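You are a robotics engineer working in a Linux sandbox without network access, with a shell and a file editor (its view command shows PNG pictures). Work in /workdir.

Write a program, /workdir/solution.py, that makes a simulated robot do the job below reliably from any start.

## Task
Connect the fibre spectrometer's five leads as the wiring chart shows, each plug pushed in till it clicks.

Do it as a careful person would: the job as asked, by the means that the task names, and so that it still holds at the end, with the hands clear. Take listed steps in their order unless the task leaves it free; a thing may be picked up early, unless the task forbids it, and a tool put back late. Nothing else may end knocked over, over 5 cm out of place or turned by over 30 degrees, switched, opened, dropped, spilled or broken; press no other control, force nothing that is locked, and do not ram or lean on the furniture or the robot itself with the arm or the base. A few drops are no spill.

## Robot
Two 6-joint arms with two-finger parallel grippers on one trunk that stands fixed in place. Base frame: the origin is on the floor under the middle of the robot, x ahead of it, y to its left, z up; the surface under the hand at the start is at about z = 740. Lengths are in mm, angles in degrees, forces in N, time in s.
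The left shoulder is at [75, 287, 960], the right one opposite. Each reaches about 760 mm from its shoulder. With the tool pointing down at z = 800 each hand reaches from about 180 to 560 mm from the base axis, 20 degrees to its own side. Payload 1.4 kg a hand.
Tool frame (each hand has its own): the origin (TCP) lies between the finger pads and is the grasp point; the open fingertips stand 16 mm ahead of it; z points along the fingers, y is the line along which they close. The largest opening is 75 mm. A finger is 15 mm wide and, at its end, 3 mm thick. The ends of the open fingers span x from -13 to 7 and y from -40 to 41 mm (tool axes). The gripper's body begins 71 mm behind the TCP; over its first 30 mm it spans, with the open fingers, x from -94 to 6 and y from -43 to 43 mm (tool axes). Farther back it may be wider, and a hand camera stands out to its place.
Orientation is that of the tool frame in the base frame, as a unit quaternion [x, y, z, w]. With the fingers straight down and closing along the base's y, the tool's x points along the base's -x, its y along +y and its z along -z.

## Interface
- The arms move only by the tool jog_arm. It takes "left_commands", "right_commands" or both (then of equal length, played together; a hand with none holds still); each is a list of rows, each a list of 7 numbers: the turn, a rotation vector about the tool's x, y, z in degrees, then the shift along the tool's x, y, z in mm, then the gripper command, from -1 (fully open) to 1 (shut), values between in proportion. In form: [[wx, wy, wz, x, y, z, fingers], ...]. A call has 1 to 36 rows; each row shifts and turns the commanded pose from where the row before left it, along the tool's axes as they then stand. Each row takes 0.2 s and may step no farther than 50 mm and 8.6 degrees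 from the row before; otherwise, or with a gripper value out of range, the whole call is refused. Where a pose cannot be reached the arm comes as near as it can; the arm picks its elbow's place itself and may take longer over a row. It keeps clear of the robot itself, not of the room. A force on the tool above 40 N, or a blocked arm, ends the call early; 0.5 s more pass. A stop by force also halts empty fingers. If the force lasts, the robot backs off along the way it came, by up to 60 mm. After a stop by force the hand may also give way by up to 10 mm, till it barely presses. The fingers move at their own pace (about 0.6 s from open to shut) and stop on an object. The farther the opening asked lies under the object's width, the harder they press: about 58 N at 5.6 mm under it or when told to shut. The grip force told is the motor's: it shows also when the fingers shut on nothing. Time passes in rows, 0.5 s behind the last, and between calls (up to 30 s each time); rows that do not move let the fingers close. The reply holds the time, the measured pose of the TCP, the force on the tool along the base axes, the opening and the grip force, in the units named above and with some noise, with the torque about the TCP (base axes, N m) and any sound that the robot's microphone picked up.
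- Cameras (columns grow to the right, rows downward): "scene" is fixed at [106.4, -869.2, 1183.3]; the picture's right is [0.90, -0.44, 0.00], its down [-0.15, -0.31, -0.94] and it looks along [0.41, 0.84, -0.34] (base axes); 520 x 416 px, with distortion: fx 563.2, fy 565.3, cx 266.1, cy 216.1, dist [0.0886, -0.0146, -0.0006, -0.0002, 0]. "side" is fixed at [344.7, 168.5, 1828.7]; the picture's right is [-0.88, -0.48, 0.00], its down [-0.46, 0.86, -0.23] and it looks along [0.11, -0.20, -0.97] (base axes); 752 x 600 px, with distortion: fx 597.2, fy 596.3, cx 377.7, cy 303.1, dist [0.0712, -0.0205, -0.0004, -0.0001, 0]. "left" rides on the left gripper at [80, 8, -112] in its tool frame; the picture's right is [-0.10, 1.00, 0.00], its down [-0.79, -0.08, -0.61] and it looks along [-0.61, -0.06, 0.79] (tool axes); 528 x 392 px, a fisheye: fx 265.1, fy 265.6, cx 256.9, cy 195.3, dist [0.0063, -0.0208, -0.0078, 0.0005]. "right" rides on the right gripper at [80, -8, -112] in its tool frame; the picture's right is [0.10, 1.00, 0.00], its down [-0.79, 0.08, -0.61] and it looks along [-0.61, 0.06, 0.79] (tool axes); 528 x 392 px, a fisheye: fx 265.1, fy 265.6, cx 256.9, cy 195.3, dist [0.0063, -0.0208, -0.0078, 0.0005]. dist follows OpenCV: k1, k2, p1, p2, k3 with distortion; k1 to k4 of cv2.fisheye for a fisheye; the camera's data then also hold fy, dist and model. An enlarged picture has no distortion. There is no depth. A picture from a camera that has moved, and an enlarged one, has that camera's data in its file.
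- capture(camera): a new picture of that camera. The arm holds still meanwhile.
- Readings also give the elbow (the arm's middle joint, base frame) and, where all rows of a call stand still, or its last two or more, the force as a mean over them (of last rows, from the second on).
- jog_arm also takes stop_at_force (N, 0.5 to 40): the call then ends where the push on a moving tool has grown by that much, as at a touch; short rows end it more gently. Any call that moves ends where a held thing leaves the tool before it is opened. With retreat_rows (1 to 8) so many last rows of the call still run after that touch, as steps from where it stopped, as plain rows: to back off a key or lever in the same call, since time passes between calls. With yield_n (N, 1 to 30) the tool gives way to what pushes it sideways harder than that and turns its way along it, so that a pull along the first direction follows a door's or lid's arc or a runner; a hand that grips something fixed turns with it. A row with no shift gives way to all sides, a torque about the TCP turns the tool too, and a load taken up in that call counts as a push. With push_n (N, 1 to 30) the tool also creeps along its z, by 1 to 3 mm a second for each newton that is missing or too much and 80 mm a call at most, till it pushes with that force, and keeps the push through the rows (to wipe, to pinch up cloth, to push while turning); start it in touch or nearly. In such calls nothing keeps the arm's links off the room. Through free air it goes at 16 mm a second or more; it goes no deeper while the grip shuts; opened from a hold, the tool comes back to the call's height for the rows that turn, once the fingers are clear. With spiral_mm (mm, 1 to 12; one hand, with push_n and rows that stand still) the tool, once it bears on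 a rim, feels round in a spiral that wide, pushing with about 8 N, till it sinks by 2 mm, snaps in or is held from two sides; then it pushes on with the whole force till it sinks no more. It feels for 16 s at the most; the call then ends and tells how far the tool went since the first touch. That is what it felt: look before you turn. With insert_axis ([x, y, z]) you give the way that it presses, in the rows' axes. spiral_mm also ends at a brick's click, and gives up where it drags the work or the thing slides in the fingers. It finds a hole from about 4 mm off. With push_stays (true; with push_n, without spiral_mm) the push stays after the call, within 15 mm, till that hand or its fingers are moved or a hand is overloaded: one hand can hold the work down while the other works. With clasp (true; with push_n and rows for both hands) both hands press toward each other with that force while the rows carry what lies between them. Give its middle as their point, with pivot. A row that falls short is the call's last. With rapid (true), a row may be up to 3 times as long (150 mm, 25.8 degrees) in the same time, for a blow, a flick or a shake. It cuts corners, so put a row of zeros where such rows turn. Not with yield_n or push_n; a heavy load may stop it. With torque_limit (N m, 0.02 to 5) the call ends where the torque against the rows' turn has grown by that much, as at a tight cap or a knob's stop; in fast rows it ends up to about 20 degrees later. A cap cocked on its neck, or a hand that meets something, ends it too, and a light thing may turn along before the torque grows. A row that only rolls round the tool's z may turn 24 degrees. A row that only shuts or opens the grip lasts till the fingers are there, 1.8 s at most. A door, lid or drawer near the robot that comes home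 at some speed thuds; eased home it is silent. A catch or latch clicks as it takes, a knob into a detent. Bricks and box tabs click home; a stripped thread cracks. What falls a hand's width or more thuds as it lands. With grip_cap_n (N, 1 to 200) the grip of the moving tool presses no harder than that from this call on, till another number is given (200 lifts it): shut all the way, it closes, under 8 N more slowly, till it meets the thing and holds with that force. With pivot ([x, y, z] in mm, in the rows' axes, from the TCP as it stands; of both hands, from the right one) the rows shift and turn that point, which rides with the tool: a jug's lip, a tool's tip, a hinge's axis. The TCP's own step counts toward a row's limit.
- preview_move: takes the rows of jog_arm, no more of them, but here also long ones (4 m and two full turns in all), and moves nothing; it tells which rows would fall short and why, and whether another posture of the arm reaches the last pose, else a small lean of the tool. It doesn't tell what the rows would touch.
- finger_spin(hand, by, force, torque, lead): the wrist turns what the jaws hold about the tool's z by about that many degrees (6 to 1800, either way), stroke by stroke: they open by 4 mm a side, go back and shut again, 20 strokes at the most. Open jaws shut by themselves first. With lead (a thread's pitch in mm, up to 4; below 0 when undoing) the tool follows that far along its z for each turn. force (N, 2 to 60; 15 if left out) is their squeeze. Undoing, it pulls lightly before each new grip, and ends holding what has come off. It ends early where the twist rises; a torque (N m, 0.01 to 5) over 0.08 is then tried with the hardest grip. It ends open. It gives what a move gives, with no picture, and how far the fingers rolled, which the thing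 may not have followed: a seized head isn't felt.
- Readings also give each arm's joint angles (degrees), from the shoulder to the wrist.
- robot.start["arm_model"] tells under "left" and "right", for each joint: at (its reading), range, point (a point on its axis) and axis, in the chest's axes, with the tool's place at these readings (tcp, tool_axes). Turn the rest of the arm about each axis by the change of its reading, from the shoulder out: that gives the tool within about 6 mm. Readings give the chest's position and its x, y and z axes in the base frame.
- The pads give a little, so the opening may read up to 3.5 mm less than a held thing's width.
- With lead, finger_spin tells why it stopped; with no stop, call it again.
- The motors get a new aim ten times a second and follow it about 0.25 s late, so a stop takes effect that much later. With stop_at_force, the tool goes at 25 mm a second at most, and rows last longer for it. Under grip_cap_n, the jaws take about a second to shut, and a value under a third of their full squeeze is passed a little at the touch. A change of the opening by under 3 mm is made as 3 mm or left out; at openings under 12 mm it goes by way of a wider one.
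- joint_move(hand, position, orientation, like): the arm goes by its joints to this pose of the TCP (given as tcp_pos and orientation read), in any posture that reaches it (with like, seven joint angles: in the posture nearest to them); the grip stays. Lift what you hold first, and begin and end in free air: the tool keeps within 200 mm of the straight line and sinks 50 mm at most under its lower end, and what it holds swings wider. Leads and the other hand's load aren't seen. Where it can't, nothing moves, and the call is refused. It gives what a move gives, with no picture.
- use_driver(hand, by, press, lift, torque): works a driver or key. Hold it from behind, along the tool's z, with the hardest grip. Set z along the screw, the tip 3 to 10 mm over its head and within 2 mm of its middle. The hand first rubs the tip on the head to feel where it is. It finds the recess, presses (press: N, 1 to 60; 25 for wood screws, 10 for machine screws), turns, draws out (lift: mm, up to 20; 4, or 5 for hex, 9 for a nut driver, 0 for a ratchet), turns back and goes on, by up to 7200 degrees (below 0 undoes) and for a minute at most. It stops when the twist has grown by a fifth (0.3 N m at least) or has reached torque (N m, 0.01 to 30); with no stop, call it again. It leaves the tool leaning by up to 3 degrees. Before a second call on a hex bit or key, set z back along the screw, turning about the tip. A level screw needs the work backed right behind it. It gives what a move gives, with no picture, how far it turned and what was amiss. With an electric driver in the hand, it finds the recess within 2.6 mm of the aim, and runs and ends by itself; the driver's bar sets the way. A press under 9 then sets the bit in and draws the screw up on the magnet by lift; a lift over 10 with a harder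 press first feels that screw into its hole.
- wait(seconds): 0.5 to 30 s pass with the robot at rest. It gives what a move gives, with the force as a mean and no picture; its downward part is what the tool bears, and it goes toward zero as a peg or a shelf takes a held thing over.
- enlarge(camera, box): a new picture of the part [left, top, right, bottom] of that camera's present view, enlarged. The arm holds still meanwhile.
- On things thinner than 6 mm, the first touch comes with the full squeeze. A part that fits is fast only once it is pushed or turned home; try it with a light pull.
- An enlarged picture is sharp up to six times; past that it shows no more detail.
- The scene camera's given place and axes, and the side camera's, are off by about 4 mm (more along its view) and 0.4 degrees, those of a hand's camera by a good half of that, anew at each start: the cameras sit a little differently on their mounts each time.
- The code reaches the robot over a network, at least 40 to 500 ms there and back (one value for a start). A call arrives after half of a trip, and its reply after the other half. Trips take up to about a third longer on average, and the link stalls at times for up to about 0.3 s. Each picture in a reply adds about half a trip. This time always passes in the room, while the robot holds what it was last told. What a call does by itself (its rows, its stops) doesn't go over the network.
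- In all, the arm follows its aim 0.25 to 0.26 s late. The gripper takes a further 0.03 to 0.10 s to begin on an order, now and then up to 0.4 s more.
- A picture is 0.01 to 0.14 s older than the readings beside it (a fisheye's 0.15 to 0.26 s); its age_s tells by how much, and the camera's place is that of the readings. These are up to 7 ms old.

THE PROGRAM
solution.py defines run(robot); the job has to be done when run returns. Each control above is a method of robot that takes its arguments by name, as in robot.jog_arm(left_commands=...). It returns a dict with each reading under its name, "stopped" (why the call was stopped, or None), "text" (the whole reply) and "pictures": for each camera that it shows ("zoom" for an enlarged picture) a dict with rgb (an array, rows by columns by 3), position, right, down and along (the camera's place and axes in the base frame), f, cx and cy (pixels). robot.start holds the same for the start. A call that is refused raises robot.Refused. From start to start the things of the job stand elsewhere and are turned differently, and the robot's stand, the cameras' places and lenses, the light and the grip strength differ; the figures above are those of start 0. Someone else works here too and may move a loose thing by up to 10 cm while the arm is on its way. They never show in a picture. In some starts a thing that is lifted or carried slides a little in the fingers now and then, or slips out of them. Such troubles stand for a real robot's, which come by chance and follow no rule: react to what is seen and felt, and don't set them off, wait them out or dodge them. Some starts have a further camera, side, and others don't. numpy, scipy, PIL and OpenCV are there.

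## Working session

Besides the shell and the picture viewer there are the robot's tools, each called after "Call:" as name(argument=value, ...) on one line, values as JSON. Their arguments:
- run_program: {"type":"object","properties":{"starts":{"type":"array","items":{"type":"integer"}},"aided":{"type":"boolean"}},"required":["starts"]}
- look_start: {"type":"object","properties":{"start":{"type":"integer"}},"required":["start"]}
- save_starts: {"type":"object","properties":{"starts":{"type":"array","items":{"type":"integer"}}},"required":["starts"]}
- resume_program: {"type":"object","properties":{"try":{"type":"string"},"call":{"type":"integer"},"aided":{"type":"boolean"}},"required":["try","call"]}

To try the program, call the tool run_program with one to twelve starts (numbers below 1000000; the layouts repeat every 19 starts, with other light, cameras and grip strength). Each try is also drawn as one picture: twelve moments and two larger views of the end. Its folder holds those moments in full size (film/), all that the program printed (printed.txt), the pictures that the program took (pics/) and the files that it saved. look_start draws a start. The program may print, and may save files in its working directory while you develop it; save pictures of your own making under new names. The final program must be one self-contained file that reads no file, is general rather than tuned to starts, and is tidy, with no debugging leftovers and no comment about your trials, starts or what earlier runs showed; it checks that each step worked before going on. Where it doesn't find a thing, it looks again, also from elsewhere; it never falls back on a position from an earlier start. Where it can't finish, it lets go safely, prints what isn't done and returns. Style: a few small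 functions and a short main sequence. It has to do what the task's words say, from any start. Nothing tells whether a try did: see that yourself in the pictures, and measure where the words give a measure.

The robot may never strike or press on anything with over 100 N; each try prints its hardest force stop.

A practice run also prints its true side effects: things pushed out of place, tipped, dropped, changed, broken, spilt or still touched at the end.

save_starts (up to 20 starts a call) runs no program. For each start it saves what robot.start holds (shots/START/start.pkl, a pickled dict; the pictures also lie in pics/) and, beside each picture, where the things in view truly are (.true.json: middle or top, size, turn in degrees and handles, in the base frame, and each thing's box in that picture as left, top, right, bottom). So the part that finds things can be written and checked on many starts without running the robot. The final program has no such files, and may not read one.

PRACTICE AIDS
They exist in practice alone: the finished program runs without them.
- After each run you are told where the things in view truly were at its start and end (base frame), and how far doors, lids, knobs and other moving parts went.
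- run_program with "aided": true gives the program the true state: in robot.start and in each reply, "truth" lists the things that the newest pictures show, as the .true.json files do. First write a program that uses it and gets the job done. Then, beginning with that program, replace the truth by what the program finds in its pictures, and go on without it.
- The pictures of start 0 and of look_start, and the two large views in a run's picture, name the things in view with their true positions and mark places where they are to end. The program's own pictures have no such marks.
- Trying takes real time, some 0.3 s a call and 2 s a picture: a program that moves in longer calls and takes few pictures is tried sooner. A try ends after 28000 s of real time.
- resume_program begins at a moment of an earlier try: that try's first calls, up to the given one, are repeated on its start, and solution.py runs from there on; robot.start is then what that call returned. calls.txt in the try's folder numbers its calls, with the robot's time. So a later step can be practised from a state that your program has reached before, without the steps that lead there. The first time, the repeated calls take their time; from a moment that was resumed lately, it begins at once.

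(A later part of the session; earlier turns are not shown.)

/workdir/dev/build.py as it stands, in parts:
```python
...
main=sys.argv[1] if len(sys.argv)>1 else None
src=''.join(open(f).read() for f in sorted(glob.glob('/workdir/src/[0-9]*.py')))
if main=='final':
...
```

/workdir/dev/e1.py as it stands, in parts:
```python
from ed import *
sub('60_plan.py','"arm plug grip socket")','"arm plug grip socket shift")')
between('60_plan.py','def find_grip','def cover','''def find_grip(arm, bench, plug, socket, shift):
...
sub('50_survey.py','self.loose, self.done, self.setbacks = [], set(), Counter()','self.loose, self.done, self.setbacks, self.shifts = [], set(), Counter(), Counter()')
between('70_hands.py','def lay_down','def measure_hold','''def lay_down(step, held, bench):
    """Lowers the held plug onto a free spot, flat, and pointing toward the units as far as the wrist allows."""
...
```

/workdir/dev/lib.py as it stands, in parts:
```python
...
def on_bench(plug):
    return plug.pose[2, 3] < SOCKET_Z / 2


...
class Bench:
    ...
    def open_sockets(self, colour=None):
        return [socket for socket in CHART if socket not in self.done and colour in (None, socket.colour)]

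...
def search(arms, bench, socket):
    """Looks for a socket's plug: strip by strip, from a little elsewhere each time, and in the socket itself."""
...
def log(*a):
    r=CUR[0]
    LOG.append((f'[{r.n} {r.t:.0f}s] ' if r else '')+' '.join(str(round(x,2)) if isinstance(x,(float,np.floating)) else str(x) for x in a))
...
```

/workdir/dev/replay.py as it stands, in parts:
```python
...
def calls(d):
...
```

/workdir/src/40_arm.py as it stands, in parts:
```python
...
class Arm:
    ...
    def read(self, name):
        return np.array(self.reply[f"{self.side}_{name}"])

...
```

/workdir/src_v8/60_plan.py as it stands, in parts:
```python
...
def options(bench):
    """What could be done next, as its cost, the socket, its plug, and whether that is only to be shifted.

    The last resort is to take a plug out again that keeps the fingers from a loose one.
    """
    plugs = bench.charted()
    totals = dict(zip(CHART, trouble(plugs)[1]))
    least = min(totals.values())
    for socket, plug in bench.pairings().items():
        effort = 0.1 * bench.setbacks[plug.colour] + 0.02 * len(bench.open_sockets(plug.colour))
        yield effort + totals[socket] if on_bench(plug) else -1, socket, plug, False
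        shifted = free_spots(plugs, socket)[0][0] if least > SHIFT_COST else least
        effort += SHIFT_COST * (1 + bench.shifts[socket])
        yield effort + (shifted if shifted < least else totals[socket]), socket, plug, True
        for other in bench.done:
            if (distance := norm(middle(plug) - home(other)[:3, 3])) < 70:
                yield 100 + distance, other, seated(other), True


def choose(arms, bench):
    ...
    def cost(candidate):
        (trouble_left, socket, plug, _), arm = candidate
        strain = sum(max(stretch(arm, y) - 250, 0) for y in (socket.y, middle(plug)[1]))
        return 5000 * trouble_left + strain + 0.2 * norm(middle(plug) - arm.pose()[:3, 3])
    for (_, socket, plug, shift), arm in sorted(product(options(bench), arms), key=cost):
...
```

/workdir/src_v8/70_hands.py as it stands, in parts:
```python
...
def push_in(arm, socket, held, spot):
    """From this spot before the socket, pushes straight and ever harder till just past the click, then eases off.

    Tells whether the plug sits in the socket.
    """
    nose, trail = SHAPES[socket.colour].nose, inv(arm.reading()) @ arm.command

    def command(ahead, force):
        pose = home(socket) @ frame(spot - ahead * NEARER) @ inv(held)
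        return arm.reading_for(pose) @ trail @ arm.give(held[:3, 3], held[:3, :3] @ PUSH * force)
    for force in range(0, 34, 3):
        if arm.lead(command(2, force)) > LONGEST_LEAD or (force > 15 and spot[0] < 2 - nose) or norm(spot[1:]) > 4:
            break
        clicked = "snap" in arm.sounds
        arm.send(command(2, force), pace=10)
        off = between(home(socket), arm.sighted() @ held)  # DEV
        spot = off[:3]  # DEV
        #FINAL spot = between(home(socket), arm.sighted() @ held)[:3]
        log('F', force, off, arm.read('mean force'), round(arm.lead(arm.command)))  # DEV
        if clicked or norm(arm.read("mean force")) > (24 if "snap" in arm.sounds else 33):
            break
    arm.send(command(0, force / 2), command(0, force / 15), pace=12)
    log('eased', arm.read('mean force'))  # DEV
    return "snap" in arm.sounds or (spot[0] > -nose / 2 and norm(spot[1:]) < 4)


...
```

```bash
cd /workdir/dev; python3 - <<'E'
from replay import *
np.set_printoptions(precision=1,suppress=True,linewidth=160)
c=calls('/workdir/runs/040_start163')
for n in (657,659,661,662,663):
    k,a,r=c[n]; print(n,r['clock'],r['right_tcp_pos'],r['right_ft_force'],r['right_wrist_torque'],r['right_finger_gap'],r['right_joint angles'])
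print(np.array(c[661][1]['right_commands']))
print(c[661][2]['stopped'])
E
cd ..; cat > solution.py <<'E'
def run(robot):
    print("\n".join(l for l in robot.start["text"].split("\n") if not l.startswith(("left", "chest"))))
E
```

```text
657 727.8 [477.1, -107.8, 805.9] [-13.6, 1.1, -1.3] [0.01, 0.22, 0.05] 16.0 [30.9, 30.0, 0.0, 124.7, -22.3, 113.5, 24.8]
659 730.0 [482.8, -109.3, 806.4] [-20.0, 0.4, 0.9] [0.03, 0.21, 0.09] 16.0 [30.3, 30.5, 0.0, 123.1, -20.9, 113.0, 24.6]
661 732.0 [478.9, -106.8, 803.3] [-0.9, 1.4, 0.9] [0.01, 0.07, -0.01] 16.0 [30.3, 30.5, 0.0, 122.4, -18.4, 111.6, 24.3]
662 733.6 [484.1, -109.7, 806.5] [-1.7, -1.2, 0.8] [0.04, 0.01, 0.02] 27.0 [30.0, 30.6, 0.0, 122.5, -20.0, 112.7, 24.3]
663 735.5 [457.2, -110.1, 882.2] [0.7, 0.1, -0.9] [-0.04, -0.01, -0.02] 27.0 [32.5, 14.8, 0.0, 124.3, -6.2, 115.4, 26.5]
[[ 0.1 -1.1  0.5 -6.2  0.6  2.9  1. ]
 [ 0.1 -1.1  0.5 -6.2  0.7  3.   1. ]
 [ 0.   0.   0.   0.   0.   0.   1. ]
 [ 0.   0.   0.   0.   0.   0.   1. ]]
stopped in row 4 (right hand): the force on the tool passed its limit at 40 N (the readings are from after the stop); the commanded pose is now the measured one
```

Call:
resume_program(try="038_start163", call=547)

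```text
start 163: the program ran to its end; ended at 572 s after 0 calls; force stops 0; side effects: none; picture: runs/041_start163/film.png
truly, at the start (base frame, mm): power lead middle [322.0, 303.0, 743.0]; black plug middle [384.0, 414.0, 746.0], turned -51.0 degrees; black plug middle [444.0, 339.0, 746.0], turned -51.0 degrees; fibre lead middle [283.0, 133.0, 743.0]; orange plug middle [409.0, 104.0, 746.0], turned -125.0 degrees; orange plug middle [354.0, 25.0, 746.0], turned -125.0 degrees; shutter lead middle [239.0, -71.0, 743.0]; green plug middle [361.0, -28.0, 746.0], turned -92.0 degrees; green plug middle [357.0, -124.0, 746.0], turned -92.0 degrees; fibre lead middle [292.0, -118.0, 743.0]; blue plug middle [416.0, -82.0, 746.0], turned -96.0 degrees; blue plug middle [407.0, -177.0, 746.0], turned -96.0 degrees; data lead middle [339.0, -426.0, 743.0]; red plug middle [421.0, -329.0, 746.0], turned -62.0 degrees; red plug middle [465.0, -414.0, 746.0], turned -62.0 degrees
truly, at the end (base frame, mm): power lead middle [376.0, 288.0, 759.0]; black plug middle [491.0, 345.0, 780.0], turned -90.0 degrees; black plug middle [491.0, 240.0, 780.0], turned -90.0 degrees; fibre lead middle [377.0, 106.0, 758.0]; orange plug middle [493.0, 185.0, 780.0], turned -90.0 degrees; orange plug middle [493.0, 35.0, 780.0], turned -90.0 degrees; shutter lead middle [239.0, -71.0, 743.0]; green plug middle [361.0, -28.0, 746.0], turned -92.0 degrees; green plug middle [357.0, -124.0, 746.0], turned -92.0 degrees; fibre lead middle [292.0, -118.0, 743.0]; blue plug middle [416.0, -82.0, 746.0], turned -96.0 degrees; blue plug middle [407.0, -177.0, 746.0], turned -96.0 degrees; data lead middle [376.0, -277.0, 758.0]; red plug middle [490.0, -225.0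, 780.0], turned -90.0 degrees; red plug middle [490.0, -335.0, 780.0], turned -90.0 degrees; wiring chart middle [769.0, 14.0, 916.0], turned -97.0 degrees
clock: 571.5
right_tcp_pos: [316.3, -8.0, 852.6]
right_orientation: [0.124, 0.907, 0.0, 0.402]
right_ft_force: [0.0, -2.0, 0.4]
right_wrist_torque: [-0.01, 0.0, 0.02]
right_finger_gap: 32.0
right_gripper_force: 0.1
right_joint angles: [61.3, 19.1, 0.0, 119.3, 20.4, 133.5, 68.4]
right_elbow: [111.1, -207.1, 1209.0]
right hand out of reach, approached as far as the arm can: row 17 (row 17: the arm would meet the robot's body; short by 4.0 mm and 0.0 degrees)
right joints allow a turn about the tool's z of: [40.0, 0.0]
```

```bash
cd /workdir/dev; python3 - <<'E'
import glob,re,numpy as np
np.set_printoptions(precision=2,suppress=True,linewidth=160)
R=[]
def F(l):
    a=re.findall(r'\[([^\]]*)\]',l); return float(a[1].split()[0]),np.linalg.norm(np.array(a[2].split(),float))
for f in glob.glob('/workdir/runs/0[34]*/log.txt')+glob.glob('/workdir/runs/02[4-6]*/log.txt'):
    L=open(f).read().split('\n')
    for i,l in enumerate(L):
        if '!! snap' in l and '] F ' in L[i+1]:
            chk=next((x for x in L[i:i+8] if ' check ' in x),None)
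            if not chk: continue
            cx=float(re.findall(r'\[([^\]]*)\]',chk)[1].split()[0])
            a=F(L[i+1]); b=F(L[i+2]) if '] F ' in L[i+2] else (np.nan,np.nan)
            R.append((*a,*b,cx,'power unit' in chk or 'POWER' in chk))
R=np.array(R); e=~np.isnan(R[:,2]); q=(0,1,10,50,90,99,100)
print(len(R),e.sum())
print('x at snap',np.percentile(R[:,0],q)); print('advance',np.percentile((R[:,2]-R[:,0])[e],q)); print('F at snap',np.percentile(R[:,1],q)); print('F extra',np.percentile(R[e,3],q))
for lo,hi in ((0,12),(12,15),(15,18),(18,21),(21,25)):
    k=e&(R[:,1]>=lo)&(R[:,1]<hi); print(lo,hi,k.sum(),'adv',np.percentile((R[:,2]-R[:,0])[k],(50,90,100)),'F',np.percentile(R[k,3],(50,90,100)))
k=R[:,5]==0; print('check extra',np.percentile(R[e&k,4],q),'none',np.percentile(R[~e&k,4],q))
E
```

```text
378 359
x at snap [-9.55 -1.45 -0.12  1.32  2.59  3.5   4.29]
advance [-0.15 -0.1  -0.06  0.02  1.18  1.65  1.96]
F at snap [ 7.68  8.84 11.28 15.96 21.89 27.19 30.05]
F extra [16.02 17.34 21.2  25.85 30.9  35.25 38.44]
0 12 53 adv [0.56 1.32 1.96] F [22.56 25.65 31.6 ]
12 15 100 adv [0.33 1.37 1.69] F [24.29 29.31 33.08]
15 18 100 adv [0.   1.2  1.83] F [26.32 30.72 35.17]
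18 21 67 adv [-0.01  0.55  1.23] F [27.26 32.97 38.44]
21 25 39 adv [-0.03  0.02  0.05] F [29.93 33.01 36.98]
check extra [-0.64 -0.43 -0.12  0.08  0.29  0.51  1.31] none [-0.7  -0.62 -0.    0.08  0.21  0.24  0.24]
```

```bash
cd /workdir/dev; python3 - <<'E'
import glob,re,numpy as np
Y={}
for ls,y in (((0,7,17,18,13),135),((1,2,3,5,9,16,8,14),235),((4,10,11),185),((12,6),285),((15,),85)):
    for l in ls: Y[l]=y
R=[]
for f in glob.glob('/workdir/runs/0[34]*/log.txt')+glob.glob('/workdir/runs/02[4-6]*/log.txt'):
    n=int(f.split('start')[1].split('/')[0])
    for l in open(f):
        m=re.search(r'STEP (\w+) (\w+) \[([^\]]*)\].* y=([-\d.]+)',l)
        if m:
            s=287*(1 if m[1]=='left' else -1)-Y[n%19]
            R.append((round(sum(max(abs(y-s)-250,0) for y in (float(m[3].split()[1]),float(m[4])))),n,m[1],m[2]))
print(len(R),sorted(R)[-14:])
E
cat > /tmp/e.py <<'E'
def sub(f,a,b):
    p='/workdir/src/'+f; s=open(p).read(); assert s.count(a)==1,(f,a,s.count(a)); open(p,'w').write(s.replace(a,b))
sub('70_hands.py','(24 if "snap" in arm.sounds else 33)','(20 if "snap" in arm.sounds else 33)')
sub('60_plan.py','''        effort = 0.1 * bench.setbacks[plug.colour] + 0.02 * len(bench.open_sockets(plug.colour))
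        yield effort + totals[socket] if on_bench(plug) else -1, socket, plug, False
''','''        effort, doubt = 0.02 * len(bench.open_sockets(plug.colour)), 0.11 * bench.setbacks[plug.colour]
        yield effort + doubt + totals[socket] if on_bench(plug) else -1, socket, plug, False
''')
sub('60_plan.py','''        return 5000 * trouble_left + strain + 0.2 *''','''        return 5000 * trouble_left + strain + 2000 * (strain > 160) + 0.2 *''')
E
python3 /tmp/e.py; cd ..; python3 dev/build.py; python3 dev/lint.py; cd dev; cat /tmp/a.log /tmp/b.log | sed -E 's/ [0-9]+ [0-9]+$//' > /tmp/old.log
(OMP_NUM_THREADS=1 timeout 500 python3 sim.py 0 1 2 3 4 5 6 7 8 9 > /tmp/a.log 2>&1 & OMP_NUM_THREADS=1 timeout 500 python3 sim.py 10 11 12 13 14 15 16 17 18 > /tmp/b.log 2>&1; wait); cat /tmp/a.log /tmp/b.log | sed -E 's/ [0-9]+ [0-9]+$//' | diff /tmp/old.log - && echo same plans; cd ..; python3 dev/build.py final; python3 dev/lint.py; awk 'length>120' solution.py; grep -c "DEV" solution.py
```

```text
408 [(86, 120, 'left', 'blue'), (89, 129, 'right', 'green'), (89, 148, 'right', 'green'), (96, 79, 'right', 'green'), (96, 91, 'right', 'green'), (100, 78, 'right', 'blue'), (100, 116, 'right', 'blue'), (101, 90, 'left', 'green'), (102, 109, 'right', 'blue'), (102, 116, 'right', 'green'), (105, 111, 'left', 'blue'), (107, 79, 'right', 'green'), (117, 102, 'right', 'green'), (122, 78, 'right', 'green')]
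unused []
same plans
unused []
0
```

Call:
run_program(starts=[181,182,186,190,191,192,195,198,199,201,207,208], aided=false)

```text
start 181: the program ran to its end; ended at 818 s after 719 calls; force stops 0; side effects: none; picture: runs/042_start181/film.png
truly, at the start (base frame, mm): power lead middle [395.0, 266.0, 743.0]; black plug middle [458.0, 376.0, 746.0], turned -52.0 degrees; black plug middle [517.0, 301.0, 746.0], turned -52.0 degrees; fibre lead middle [341.0, 192.0, 743.0]; orange plug middle [443.0, 271.0, 746.0], turned -74.0 degrees; orange plug middle [469.0, 179.0, 746.0], turned -74.0 degrees; shutter lead middle [420.0, 80.0, 743.0]; green plug middle [549.0, 84.0, 746.0], turned -110.0 degrees; green plug middle [517.0, -6.0, 746.0], turned -110.0 degrees; fibre lead middle [393.0, -53.0, 743.0]; blue plug middle [519.0, -83.0, 746.0], turned -125.0 degrees; blue plug middle [464.0, -162.0, 746.0], turned -125.0 degrees; data lead middle [312.0, -291.0, 743.0]; red plug middle [424.0, -232.0, 746.0], turned -84.0 degrees; red plug middle [433.0, -327.0, 746.0], turned -84.0 degrees
truly, at the end (base frame, mm): power lead middle [426.0, 287.0, 759.0]; black plug middle [541.0, 345.0, 780.0], turned -90.0 degrees; black plug middle [541.0, 240.0, 780.0], turned -90.0 degrees; fibre lead middle [427.0, 107.0, 758.0]; orange plug middle [543.0, 185.0, 780.0], turned -90.0 degrees; orange plug middle [543.0, 35.0, 780.0], turned -90.0 degrees; shutter lead middle [438.0, 7.0, 756.0]; green plug middle [542.0, 130.0, 780.0], turned -90.0 degrees; green plug middle [542.0, -115.0, 780.0], turned -90.0 degrees; fibre lead middle [427.0, -97.0, 758.0]; blue plug middle [543.0, -19.0, 780.0], turned -90.0 degrees; blue plug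 middle [543.0, -170.0, 780.0], turned -90.0 degrees; data lead middle [426.0, -275.0, 758.0]; red plug middle [540.0, -225.0, 780.0], turned -90.0 degrees; red plug middle [540.0, -335.0, 780.0], turned -90.0 degrees
10 of 10 plugs are in.

start 182: the program ran to its end; ended at 807 s after 815 calls; force stops 0; side effects: none; picture: runs/042_start182/film.png
truly, at the start (base frame, mm): power lead middle [322.0, 303.0, 743.0]; black plug middle [384.0, 414.0, 746.0], turned -51.0 degrees; black plug middle [444.0, 339.0, 746.0], turned -51.0 degrees; fibre lead middle [283.0, 133.0, 743.0]; orange plug middle [409.0, 104.0, 746.0], turned -125.0 degrees; orange plug middle [354.0, 25.0, 746.0], turned -125.0 degrees; shutter lead middle [239.0, -71.0, 743.0]; green plug middle [361.0, -28.0, 746.0], turned -92.0 degrees; green plug middle [357.0, -124.0, 746.0], turned -92.0 degrees; fibre lead middle [292.0, -118.0, 743.0]; blue plug middle [416.0, -82.0, 746.0], turned -96.0 degrees; blue plug middle [407.0, -177.0, 746.0], turned -96.0 degrees; data lead middle [339.0, -426.0, 743.0]; red plug middle [421.0, -329.0, 746.0], turned -62.0 degrees; red plug middle [465.0, -414.0, 746.0], turned -62.0 degrees
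truly, at the end (base frame, mm): power lead middle [376.0, 288.0, 759.0]; black plug middle [491.0, 345.0, 780.0], turned -90.0 degrees; black plug middle [491.0, 240.0, 780.0], turned -90.0 degrees; fibre lead middle [377.0, 107.0, 757.0]; orange plug middle [493.0, 185.0, 780.0], turned -90.0 degrees; orange plug middle [493.0, 35.0, 780.0], turned -90.0 degrees; shutter lead middle [387.0, 10.0, 759.0]; green plug middle [492.0, 130.0, 780.0], turned -90.0 degrees; green plug middle [492.0, -115.0, 780.0], turned -90.0 degrees; fibre lead middle [378.0, -101.0, 756.0]; blue plug middle [493.0, -19.0, 780.0], turned -90.0 degrees; blue plug middle [493.0, -170.0, 780.0], turned -90.0 degrees; data lead middle [376.0, -277.0, 758.0]; red plug middle [490.0, -225.0, 780.0], turned -90.0 degrees; red plug middle [490.0, -335.0, 780.0], turned -90.0 degrees
10 of 10 plugs are in.

start 186: the program ran to its end; ended at 1314 s after 1048 calls; force stops 0; side effects: none; picture: runs/042_start186/film.png
truly, at the start (base frame, mm): power lead middle [294.0, 145.0, 743.0]; black plug middle [414.0, 187.0, 746.0], turned -93.0 degrees; black plug middle [409.0, 92.0, 746.0], turned -93.0 degrees; fibre lead middle [286.0, -31.0, 743.0]; orange plug middle [385.0, 52.0, 746.0], turned -72.0 degrees; orange plug middle [415.0, -40.0, 746.0], turned -72.0 degrees; shutter lead middle [258.0, -105.0, 744.0]; green plug middle [345.0, -14.0, 746.0], turned -65.0 degrees; green plug middle [389.0, -98.0, 746.0], turned -66.0 degrees; fibre lead middle [308.0, -200.0, 743.0]; blue plug middle [427.0, -155.0, 746.0], turned -88.0 degrees; blue plug middle [429.0, -251.0, 746.0], turned -89.0 degrees; data lead middle [265.0, -386.0, 743.0]; red plug middle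 [392.0, -375.0, 746.0], turned -107.0 degrees; red plug middle [363.0, -467.0, 746.0], turned -107.0 degrees
truly, at the end (base frame, mm): power lead middle [325.0, 195.0, 758.0]; black plug middle [441.0, 245.0, 780.0], turned -90.0 degrees; black plug middle [441.0, 140.0, 780.0], turned -89.0 degrees; fibre lead middle [330.0, 11.0, 754.0]; orange plug middle [443.0, 85.0, 780.0], turned -90.0 degrees; orange plug middle [443.0, -65.0, 780.0], turned -90.0 degrees; shutter lead middle [339.0, -90.0, 756.0]; green plug middle [442.0, 30.0, 780.0], turned -89.0 degrees; green plug middle [442.0, -215.0, 780.0], turned -90.0 degrees; fibre lead middle [329.0, -196.0, 756.0]; blue plug middle [443.0, -119.0, 780.0], turned -90.0 degrees; blue plug middle [443.0, -270.0, 780.0], turned -90.0 degrees; data lead middle [326.0, -376.0, 758.0]; red plug middle [440.0, -325.0, 780.0], turned -90.0 degrees; red plug middle [440.0, -435.0, 780.0], turned -90.0 degrees
Trying again: the fingers did not close on the orange lead alone.
10 of 10 plugs are in.

start 190: the program ran to its end; ended at 988 s after 752 calls; force stops 0; side effects: none; picture: runs/042_start190/film.png
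truly, at the start (base frame, mm): power lead middle [400.0, 178.0, 743.0]; black plug middle [508.0, 245.0, 746.0], turned -81.0 degrees; black plug middle [524.0, 150.0, 746.0], turned -81.0 degrees; fibre lead middle [280.0, 120.0, 742.0]; orange plug middle [400.0, 169.0, 747.0], turned -89.0 degrees; orange plug middle [400.0, 73.0, 746.0], turned -89.0 degrees; shutter lead middle [383.0, -42.0, 743.0]; green plug middle [498.0, 15.0, 746.0], turned -85.0 degrees; green plug middle [506.0, -80.0, 746.0], turned -85.0 degrees; fibre lead middle [361.0, -239.0, 743.0]; blue plug middle [454.0, -148.0, 746.0], turned -67.0 degrees; blue plug middle [490.0, -236.0, 747.0], turned -69.0 degrees; data lead middle [384.0, -312.0, 743.0]; red plug middle [507.0, -286.0, 746.0], turned -97.0 degrees; red plug middle [492.0, -380.0, 746.0], turned -99.0 degrees
truly, at the end (base frame, mm): power lead middle [428.0, 233.0, 757.0]; black plug middle [540.0, 295.0, 780.0], turned -90.0 degrees; black plug middle [541.0, 190.0, 780.0], turned -90.0 degrees; fibre lead middle [427.0, 64.0, 758.0]; orange plug middle [543.0, 135.0, 780.0], turned -90.0 degrees; orange plug middle [543.0, -15.0, 780.0], turned -90.0 degrees; shutter lead middle [438.0, -45.0, 757.0]; green plug middle [542.0, 80.0, 780.0], turned -90.0 degrees; green plug middle [542.0, -165.0, 780.0], turned -91.0 degrees; fibre lead middle [430.0, -157.0, 755.0]; blue plug middle [543.0, -69.0, 780.0], turned -90.0 degrees; blue plug middle [543.0, -220.0, 780.0], turned -90.0 degrees; data lead middle [436.0, -306.0, 755.0]; red plug middle [540.0, -275.0, 780.0], turned -90.0 degrees; red plug middle [540.0, -385.0, 780.0], turned -91.0 degrees
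10 of 10 plugs are in.

start 191: the program ran to its end; ended at 793 s after 717 calls; force stops 0; side effects: none; picture: runs/042_start191/film.png
truly, at the start (base frame, mm): power lead middle [393.0, 442.0, 743.0]; black plug middle [504.0, 504.0, 746.0], turned -83.0 degrees; black plug middle [516.0, 409.0, 746.0], turned -83.0 degrees; fibre lead middle [376.0, 132.0, 743.0]; orange plug middle [501.0, 166.0, 746.0], turned -96.0 degrees; orange plug middle [490.0, 71.0, 746.0], turned -96.0 degrees; shutter lead middle [280.0, 21.0, 742.0]; green plug middle [409.0, 20.0, 746.0], turned -112.0 degrees; green plug middle [373.0, -69.0, 747.0], turned -112.0 degrees; fibre lead middle [372.0, -108.0, 743.0]; blue plug middle [477.0, -65.0, 746.0], turned -77.0 degrees; blue plug middle [498.0, -158.0, 746.0], turned -77.0 degrees; data lead middle [384.0, -268.0, 743.0]; red plug middle [510.0, -253.0, 746.0], turned -106.0 degrees; red plug middle [484.0, -346.0, 746.0], turned -106.0 degrees
truly, at the end (base frame, mm): power lead middle [425.0, 339.0, 758.0]; black plug middle [541.0, 395.0, 780.0], turned -90.0 degrees; black plug middle [541.0, 290.0, 780.0], turned -90.0 degrees; fibre lead middle [427.0, 162.0, 757.0]; orange plug middle [543.0, 235.0, 780.0], turned -90.0 degrees; orange plug middle [543.0, 85.0, 780.0], turned -90.0 degrees; shutter lead middle [437.0, 60.0, 759.0]; green plug middle [542.0, 180.0, 780.0], turned -89.0 degrees; green plug middle [542.0, -65.0, 780.0], turned -90.0 degrees; fibre lead middle [433.0, -22.0, 758.0]; blue plug middle [543.0, 31.0, 780.0], turned -90.0 degrees; blue plug middle [543.0, -120.0, 780.0], turned -90.0 degrees; data lead middle [426.0, -226.0, 758.0]; red plug middle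 [540.0, -175.0, 780.0], turned -90.0 degrees; red plug middle [540.0, -285.0, 780.0], turned -90.0 degrees
10 of 10 plugs are in.

start 192: the program ran to its end; ended at 992 s after 773 calls; force stops 0; side effects: none; picture: runs/042_start192/film.png
truly, at the start (base frame, mm): power lead middle [310.0, 377.0, 743.0]; black plug middle [421.0, 439.0, 746.0], turned -83.0 degrees; black plug middle [433.0, 344.0, 746.0], turned -83.0 degrees; fibre lead middle [403.0, 276.0, 743.0]; orange plug middle [523.0, 326.0, 746.0], turned -89.0 degrees; orange plug middle [524.0, 230.0, 746.0], turned -89.0 degrees; shutter lead middle [366.0, 87.0, 743.0]; green plug middle [485.0, 135.0, 746.0], turned -90.0 degrees; green plug middle [485.0, 39.0, 746.0], turned -90.0 degrees; fibre lead middle [355.0, -83.0, 743.0]; blue plug middle [457.0, -3.0, 746.0], turned -74.0 degrees; blue plug middle [484.0, -96.0, 746.0], turned -74.0 degrees; data lead middle [270.0, -105.0, 742.0]; red plug middle [397.0, -106.0, 746.0], turned -113.0 degrees; red plug middle [359.0, -194.0, 746.0], turned -113.0 degrees
truly, at the end (base frame, mm): power lead middle [426.0, 338.0, 759.0]; black plug middle [541.0, 395.0, 780.0], turned -90.0 degrees; black plug middle [541.0, 290.0, 780.0], turned -90.0 degrees; fibre lead middle [427.0, 157.0, 758.0]; orange plug middle [543.0, 235.0, 780.0], turned -90.0 degrees; orange plug middle [543.0, 85.0, 780.0], turned -90.0 degrees; shutter lead middle [437.0, 59.0, 759.0]; green plug middle [542.0, 180.0, 780.0], turned -90.0 degrees; green plug middle [542.0, -65.0, 780.0], turned -90.0 degrees; fibre lead middle [429.0, -33.0, 757.0]; blue plug middle [543.0, 31.0, 780.0], turned -90.0 degrees; blue plug middle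 [543.0, -120.0, 780.0], turned -90.0 degrees; data lead middle [426.0, -235.0, 758.0]; red plug middle [540.0, -175.0, 780.0], turned -90.0 degrees; red plug middle [540.0, -285.0, 780.0], turned -90.0 degrees
10 of 10 plugs are in.

start 195: the program ran to its end; ended at 1080 s after 773 calls; force stops 0; side effects: none; picture: runs/042_start195/film.png
truly, at the start (base frame, mm): power lead middle [286.0, 291.0, 742.0]; black plug middle [351.0, 400.0, 746.0], turned -53.0 degrees; black plug middle [409.0, 323.0, 746.0], turned -53.0 degrees; fibre lead middle [377.0, 286.0, 743.0]; orange plug middle [490.0, 333.0, 746.0], turned -84.0 degrees; orange plug middle [499.0, 237.0, 746.0], turned -84.0 degrees; shutter lead middle [377.0, 49.0, 743.0]; green plug middle [484.0, 122.0, 746.0], turned -78.0 degrees; green plug middle [504.0, 28.0, 746.0], turned -78.0 degrees; fibre lead middle [403.0, -123.0, 743.0]; blue plug middle [524.0, -78.0, 746.0], turned -91.0 degrees; blue plug middle [522.0, -174.0, 746.0], turned -91.0 degrees; data lead middle [353.0, -276.0, 743.0]; red plug middle [447.0, -191.0, 746.0], turned -70.0 degrees; red plug middle [480.0, -281.0, 746.0], turned -70.0 degrees
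truly, at the end (base frame, mm): power lead middle [425.0, 347.0, 759.0]; black plug middle [541.0, 395.0, 780.0], turned -90.0 degrees; black plug middle [541.0, 290.0, 780.0], turned -90.0 degrees; fibre lead middle [429.0, 171.0, 757.0]; orange plug middle [543.0, 235.0, 780.0], turned -90.0 degrees; orange plug middle [543.0, 85.0, 780.0], turned -90.0 degrees; shutter lead middle [438.0, 60.0, 756.0]; green plug middle [542.0, 180.0, 780.0], turned -90.0 degrees; green plug middle [542.0, -65.0, 780.0], turned -90.0 degrees; fibre lead middle [427.0, -44.0, 757.0]; blue plug middle [543.0, 31.0, 780.0], turned -90.0 degrees; blue plug middle [543.0, -120.0, 780.0], turned -90.0 degrees; data lead middle [426.0, -226.0, 758.0]; red plug middle [540.0, -175.0, 780.0], turned -90.0 degrees; red plug middle [540.0, -285.0, 780.0], turned -90.0 degrees
10 of 10 plugs are in.

start 198: the program ran to its end; ended at 1374 s after 843 calls; force stops 1, the hardest at 40 N; side effects: none; picture: runs/042_start198/film.png
truly, at the start (base frame, mm): power lead middle [332.0, 455.0, 743.0]; black plug middle [455.0, 423.0, 746.0], turned -127.0 degrees; black plug middle [397.0, 346.0, 746.0], turned -127.0 degrees; fibre lead middle [266.0, 220.0, 743.0]; orange plug middle [372.0, 295.0, 746.0], turned -77.0 degrees; orange plug middle [394.0, 202.0, 746.0], turned -77.0 degrees; shutter lead middle [324.0, 48.0, 743.0]; green plug middle [439.0, 105.0, 746.0], turned -86.0 degrees; green plug middle [446.0, 9.0, 746.0], turned -86.0 degrees; fibre lead middle [318.0, -106.0, 743.0]; blue plug middle [435.0, -53.0, 746.0], turned -87.0 degrees; blue plug middle [440.0, -149.0, 746.0], turned -87.0 degrees; data lead middle [280.0, -310.0, 743.0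]; red plug middle [381.0, -234.0, 746.0], turned -76.0 degrees; red plug middle [405.0, -327.0, 746.0], turned -76.0 degrees
truly, at the end (base frame, mm): power lead middle [375.0, 339.0, 758.0]; black plug middle [491.0, 395.0, 780.0], turned -90.0 degrees; black plug middle [491.0, 290.0, 780.0], turned -90.0 degrees; fibre lead middle [377.0, 156.0, 758.0]; orange plug middle [493.0, 235.0, 780.0], turned -90.0 degrees; orange plug middle [493.0, 85.0, 780.0], turned -90.0 degrees; shutter lead middle [388.0, 60.0, 757.0]; green plug middle [492.0, 180.0, 780.0], turned -90.0 degrees; green plug middle [492.0, -65.0, 780.0], turned -90.0 degrees; fibre lead middle [377.0, -41.0, 758.0]; blue plug middle [493.0, 31.0, 780.0], turned -90.0 degrees; blue plug middle [493.0, -120.0, 780.0], turned -90.0 degrees; data lead middle [376.0, -226.0, 758.0]; red plug middle [490.0, -175.0, 780.0], turned -90.0 degrees; red plug middle [490.0, -285.0, 780.0], turned -90.0 degrees
Trying again: the right arm could not finish a move.
10 of 10 plugs are in.

start 199: the program ran to its end; ended at 1272 s after 916 calls; force stops 1, the hardest at 40 N; side effects: none; picture: runs/042_start199/film.png
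truly, at the start (base frame, mm): power lead middle [344.0, 453.0, 743.0]; black plug middle [472.0, 450.0, 746.0], turned -113.0 degrees; black plug middle [433.0, 362.0, 746.0], turned -113.0 degrees; fibre lead middle [357.0, 199.0, 743.0]; orange plug middle [461.0, 275.0, 746.0], turned -75.0 degrees; orange plug middle [485.0, 182.0, 746.0], turned -75.0 degrees; shutter lead middle [370.0, 63.0, 743.0]; green plug middle [495.0, 92.0, 746.0], turned -99.0 degrees; green plug middle [480.0, -2.0, 746.0], turned -99.0 degrees; fibre lead middle [351.0, -114.0, 743.0]; blue plug middle [462.0, -47.0, 746.0], turned -81.0 degrees; blue plug middle [477.0, -142.0, 746.0], turned -81.0 degrees; data lead middle [267.0, -142.0, 741.0]; red plug middle [381.0, -85.0, 747.0], turned -86.0 degrees; red plug middle [388.0, -181.0, 746.0], turned -86.0 degrees
truly, at the end (base frame, mm): power lead middle [425.0, 338.0, 759.0]; black plug middle [541.0, 395.0, 780.0], turned -90.0 degrees; black plug middle [541.0, 290.0, 780.0], turned -90.0 degrees; fibre lead middle [427.0, 157.0, 758.0]; orange plug middle [543.0, 235.0, 780.0], turned -90.0 degrees; orange plug middle [543.0, 85.0, 780.0], turned -90.0 degrees; shutter lead middle [438.0, 56.0, 756.0]; green plug middle [542.0, 180.0, 780.0], turned -90.0 degrees; green plug middle [542.0, -65.0, 780.0], turned -90.0 degrees; fibre lead middle [427.0, -41.0, 758.0]; blue plug middle [543.0, 31.0, 780.0], turned -90.0 degrees; blue plug middle [543.0, -120.0, 780.0], turned -90.0 degrees; data lead middle [426.0, -235.0, 758.0]; red plug middle [540.0, -175.0, 780.0], turned -90.0 degrees; red plug middle [540.0, -285.0, 780.0], turned -90.0 degrees
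Trying again: the right arm could not finish a move.
10 of 10 plugs are in.

start 201: the program ran to its end; ended at 918 s after 838 calls; force stops 0; side effects: none; picture: runs/042_start201/film.png
truly, at the start (base frame, mm): power lead middle [322.0, 303.0, 743.0]; black plug middle [384.0, 414.0, 746.0], turned -51.0 degrees; black plug middle [444.0, 339.0, 746.0], turned -51.0 degrees; fibre lead middle [283.0, 133.0, 743.0]; orange plug middle [409.0, 104.0, 746.0], turned -125.0 degrees; orange plug middle [354.0, 25.0, 746.0], turned -125.0 degrees; shutter lead middle [239.0, -71.0, 743.0]; green plug middle [361.0, -28.0, 746.0], turned -92.0 degrees; green plug middle [357.0, -124.0, 746.0], turned -92.0 degrees; fibre lead middle [292.0, -118.0, 743.0]; blue plug middle [416.0, -82.0, 746.0], turned -96.0 degrees; blue plug middle [407.0, -177.0, 746.0], turned -96.0 degrees; data lead middle [339.0, -426.0, 743.0]; red plug middle [421.0, -329.0, 746.0], turned -62.0 degrees; red plug middle [465.0, -414.0, 746.0], turned -62.0 degrees
truly, at the end (base frame, mm): power lead middle [376.0, 288.0, 758.0]; black plug middle [491.0, 345.0, 780.0], turned -90.0 degrees; black plug middle [491.0, 240.0, 780.0], turned -90.0 degrees; fibre lead middle [377.0, 107.0, 757.0]; orange plug middle [493.0, 185.0, 780.0], turned -90.0 degrees; orange plug middle [493.0, 35.0, 780.0], turned -90.0 degrees; shutter lead middle [387.0, 10.0, 759.0]; green plug middle [492.0, 130.0, 780.0], turned -89.0 degrees; green plug middle [492.0, -115.0, 780.0], turned -91.0 degrees; fibre lead middle [378.0, -102.0, 756.0]; blue plug middle [493.0, -19.0, 780.0], turned -90.0 degrees; blue plug middle [493.0, -170.0, 780.0], turned -90.0 degrees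; data lead middle [376.0, -277.0, 758.0]; red plug middle [490.0, -225.0, 780.0], turned -90.0 degrees; red plug middle [490.0, -335.0, 780.0], turned -90.0 degrees
10 of 10 plugs are in.

start 207: the program ran to its end; ended at 915 s after 705 calls; force stops 0; side effects: none; picture: runs/042_start207/film.png
truly, at the start (base frame, mm): power lead middle [312.0, 390.0, 743.0]; black plug middle [438.0, 369.0, 746.0], turned -122.0 degrees; black plug middle [387.0, 287.0, 746.0], turned -122.0 degrees; fibre lead middle [302.0, 70.0, 743.0]; orange plug middle [371.0, 182.0, 746.0], turned -53.0 degrees; orange plug middle [426.0, 102.0, 746.0], turned -52.0 degrees; shutter lead middle [381.0, 27.0, 743.0]; green plug middle [510.0, 18.0, 746.0], turned -115.0 degrees; green plug middle [468.0, -69.0, 746.0], turned -115.0 degrees; fibre lead middle [334.0, -194.0, 743.0]; blue plug middle [462.0, -175.0, 746.0], turned -103.0 degrees; blue plug middle [440.0, -268.0, 746.0], turned -103.0 degrees; data lead middle [406.0, -350.0, 743.0]; red plug middle [532.0, -360.0, 746.0], turned -117.0 degrees; red plug middle [489.0, -446.0, 746.0], turned -117.0 degrees
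truly, at the end (base frame, mm): power lead middle [426.0, 239.0, 759.0]; black plug middle [541.0, 295.0, 780.0], turned -90.0 degrees; black plug middle [541.0, 190.0, 780.0], turned -90.0 degrees; fibre lead middle [427.0, 56.0, 758.0]; orange plug middle [543.0, 135.0, 780.0], turned -90.0 degrees; orange plug middle [543.0, -15.0, 780.0], turned -90.0 degrees; shutter lead middle [438.0, -44.0, 757.0]; green plug middle [542.0, 80.0, 780.0], turned -90.0 degrees; green plug middle [542.0, -165.0, 780.0], turned -91.0 degrees; fibre lead middle [427.0, -141.0, 758.0]; blue plug middle [543.0, -69.0, 780.0], turned -90.0 degrees; blue plug middle [543.0, -220.0, 780.0], turned -90.0 degrees; data lead middle [426.0, -326.0, 758.0]; red plug middle [540.0, -275.0, 780.0], turned -90.0 degrees; red plug middle [540.0, -385.0, 780.0], turned -90.0 degrees
10 of 10 plugs are in.

start 208: the program ran to its end; ended at 1206 s after 800 calls; force stops 0; side effects: none; picture: runs/042_start208/film.png
truly, at the start (base frame, mm): power lead middle [308.0, 297.0, 743.0]; black plug middle [418.0, 360.0, 746.0], turned -82.0 degrees; black plug middle [431.0, 265.0, 746.0], turned -82.0 degrees; fibre lead middle [255.0, 79.0, 742.0]; orange plug middle [362.0, 151.0, 746.0], turned -78.0 degrees; orange plug middle [382.0, 57.0, 746.0], turned -78.0 degrees; shutter lead middle [310.0, 0.0, 743.0]; green plug middle [439.0, 0.0, 746.0], turned -112.0 degrees; green plug middle [403.0, -89.0, 746.0], turned -112.0 degrees; fibre lead middle [364.0, -91.0, 743.0]; blue plug middle [488.0, -53.0, 746.0], turned -95.0 degrees; blue plug middle [480.0, -149.0, 746.0], turned -95.0 degrees; data lead middle [337.0, -420.0, 743.0]; red plug middle [434.0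, -338.0, 746.0], turned -72.0 degrees; red plug middle [463.0, -429.0, 746.0], turned -72.0 degrees
truly, at the end (base frame, mm): power lead middle [426.0, 238.0, 759.0]; black plug middle [541.0, 295.0, 781.0], turned -90.0 degrees; black plug middle [541.0, 190.0, 780.0], turned -90.0 degrees; fibre lead middle [427.0, 56.0, 758.0]; orange plug middle [543.0, 135.0, 780.0], turned -90.0 degrees; orange plug middle [543.0, -15.0, 780.0], turned -90.0 degrees; shutter lead middle [438.0, -44.0, 757.0]; green plug middle [542.0, 80.0, 780.0], turned -90.0 degrees; green plug middle [542.0, -165.0, 780.0], turned -91.0 degrees; fibre lead middle [427.0, -147.0, 758.0]; blue plug middle [543.0, -69.0, 780.0], turned -90.0 degrees; blue plug middle [543.0, -220.0, 780.0], turned -90.0 degrees; data lead middle [426.0, -326.0, 758.0]; red plug middle [540.0, -275.0, 780.0], turned -90.0 degrees; red plug middle [540.0, -385.0, 780.0], turned -90.0 degrees
10 of 10 plugs are in.
```

```bash
cd /workdir && ls runs | tail -15 && cmp solution.py runs/042_start208/solution.py && echo same && wc -l solution.py && ls runs/042_start198 && cat runs/042_start198/printed.txt && echo ---- && cat runs/042_start199/printed.txt && ls src dev | head -80
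```

```text
040_start162
040_start163
041_start163
042_start181
042_start182
042_start186
042_start190
042_start191
042_start192
042_start195
042_start198
042_start199
042_start201
042_start207
042_start208
same
1370 solution.py
calls.txt
film
film.png
pics
printed.txt
solution.py
Trying again: the right arm could not finish a move.
10 of 10 plugs are in.
----
Trying again: the right arm could not finish a move.
10 of 10 plugs are in.
dev:
ba.pkl
ba.py
base.py
blk.py
brief.py
build.py
cal1.py
cal2.py
cam.py
carry.py
chart.py
clr.py
clr2.py
col.py
coll.py
cross.py
cu.py
cu2.py
cu3.py
db.py
des.py
ds.py
dse.py
dsl.py
dsv.py
e1.py
ed.py
edge.py
errfit.py
final_v7.py
final_v8.py
fing.py
gcov.py
grab.py
grid.py
grip.py
h158.py
hand.pkl
hook.py
hooks.py
hz.py
ih.py
ins.py
kick.py
lib.py
lint.py
m.py
m2.py
m3.py
model.py
mont.py
mosaic.py
mov.py
odd.py
ortho.py
pics.py
reach.py
rec.py
reg.py
reg2.py
replay.py
res.pkl
rough.py
seq.py
shf.py
shfit.py
show.py
shv.py
sim.py
sim2.py
stiff.py
stiff2.py
sv.py
svo.py
t1.py
t2.py
t_h3.py
t_hand.py
t_hand2.py
```

```bash
cd /workdir && cat dev/seq.py && wc -l src/* && head -5 runs/042_start198/calls.txt && wc -l runs/042_start198/calls.txt runs/042_start199/calls.txt
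```

```text
# seq.py RUNDIR [lo hi | -p calls...] : the calls of a run of the final build, or its pictures
import json,glob,os,sys,cv2,numpy as np
d='/workdir/runs/'+sys.argv[1]
fs=sorted((f for f in glob.glob(d+'/pics/*.json') if not os.path.basename(f).startswith('000')),key=lambda f:int(os.path.basename(f).split('_')[0]))
calls=[l.split() for l in open(d+'/calls.txt')]
P={int(c[0]):f for c,f in zip([c for c in calls if c[3] in('capture','enlarge')],fs)}
if '-p' in sys.argv:
    ims=[]
    for n in map(int,sys.argv[3:]):
        im=cv2.resize(cv2.imread(P[n][:-4]+'png')[::-1,::-1],(400,320)); cv2.putText(im,str(n),(5,20),0,0.7,(0,255,255),2); ims.append(im)
    while len(ims)%4: ims.append(ims[0]*0)
    cv2.imwrite('/workdir/view/a.jpg',np.vstack([np.hstack(ims[i:i+4]) for i in range(0,len(ims),4)]))
else:
    lo,hi=map(int,sys.argv[2:4]); s=''
    for c in calls[lo-1:hi]:
        n=int(c[0])
        s+=f" {n}C{[round(x) for x in json.load(open(P[n]))['position']]}".replace(', ',',') if c[3]=='capture' else {'jog_arm':'j','wait':'w','enlarge':'E','preview_move':'p'}[c[3]]
    print(s)
  144 src/10_core.py
  115 src/20_row.py
  208 src/30_plug.py
  267 src/40_arm.py
  143 src/50_survey.py
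  213 src/60_plan.py
  228 src/70_hands.py
   75 src/80_run.py
 1393 total
1 3.9 s jog_arm
2 6.8 s jog_arm
3 8.3 s wait
4 8.9 s capture
5 12.1 s jog_arm
  843 runs/042_start198/calls.txt
  916 runs/042_start199/calls.txt
 1759 total
```

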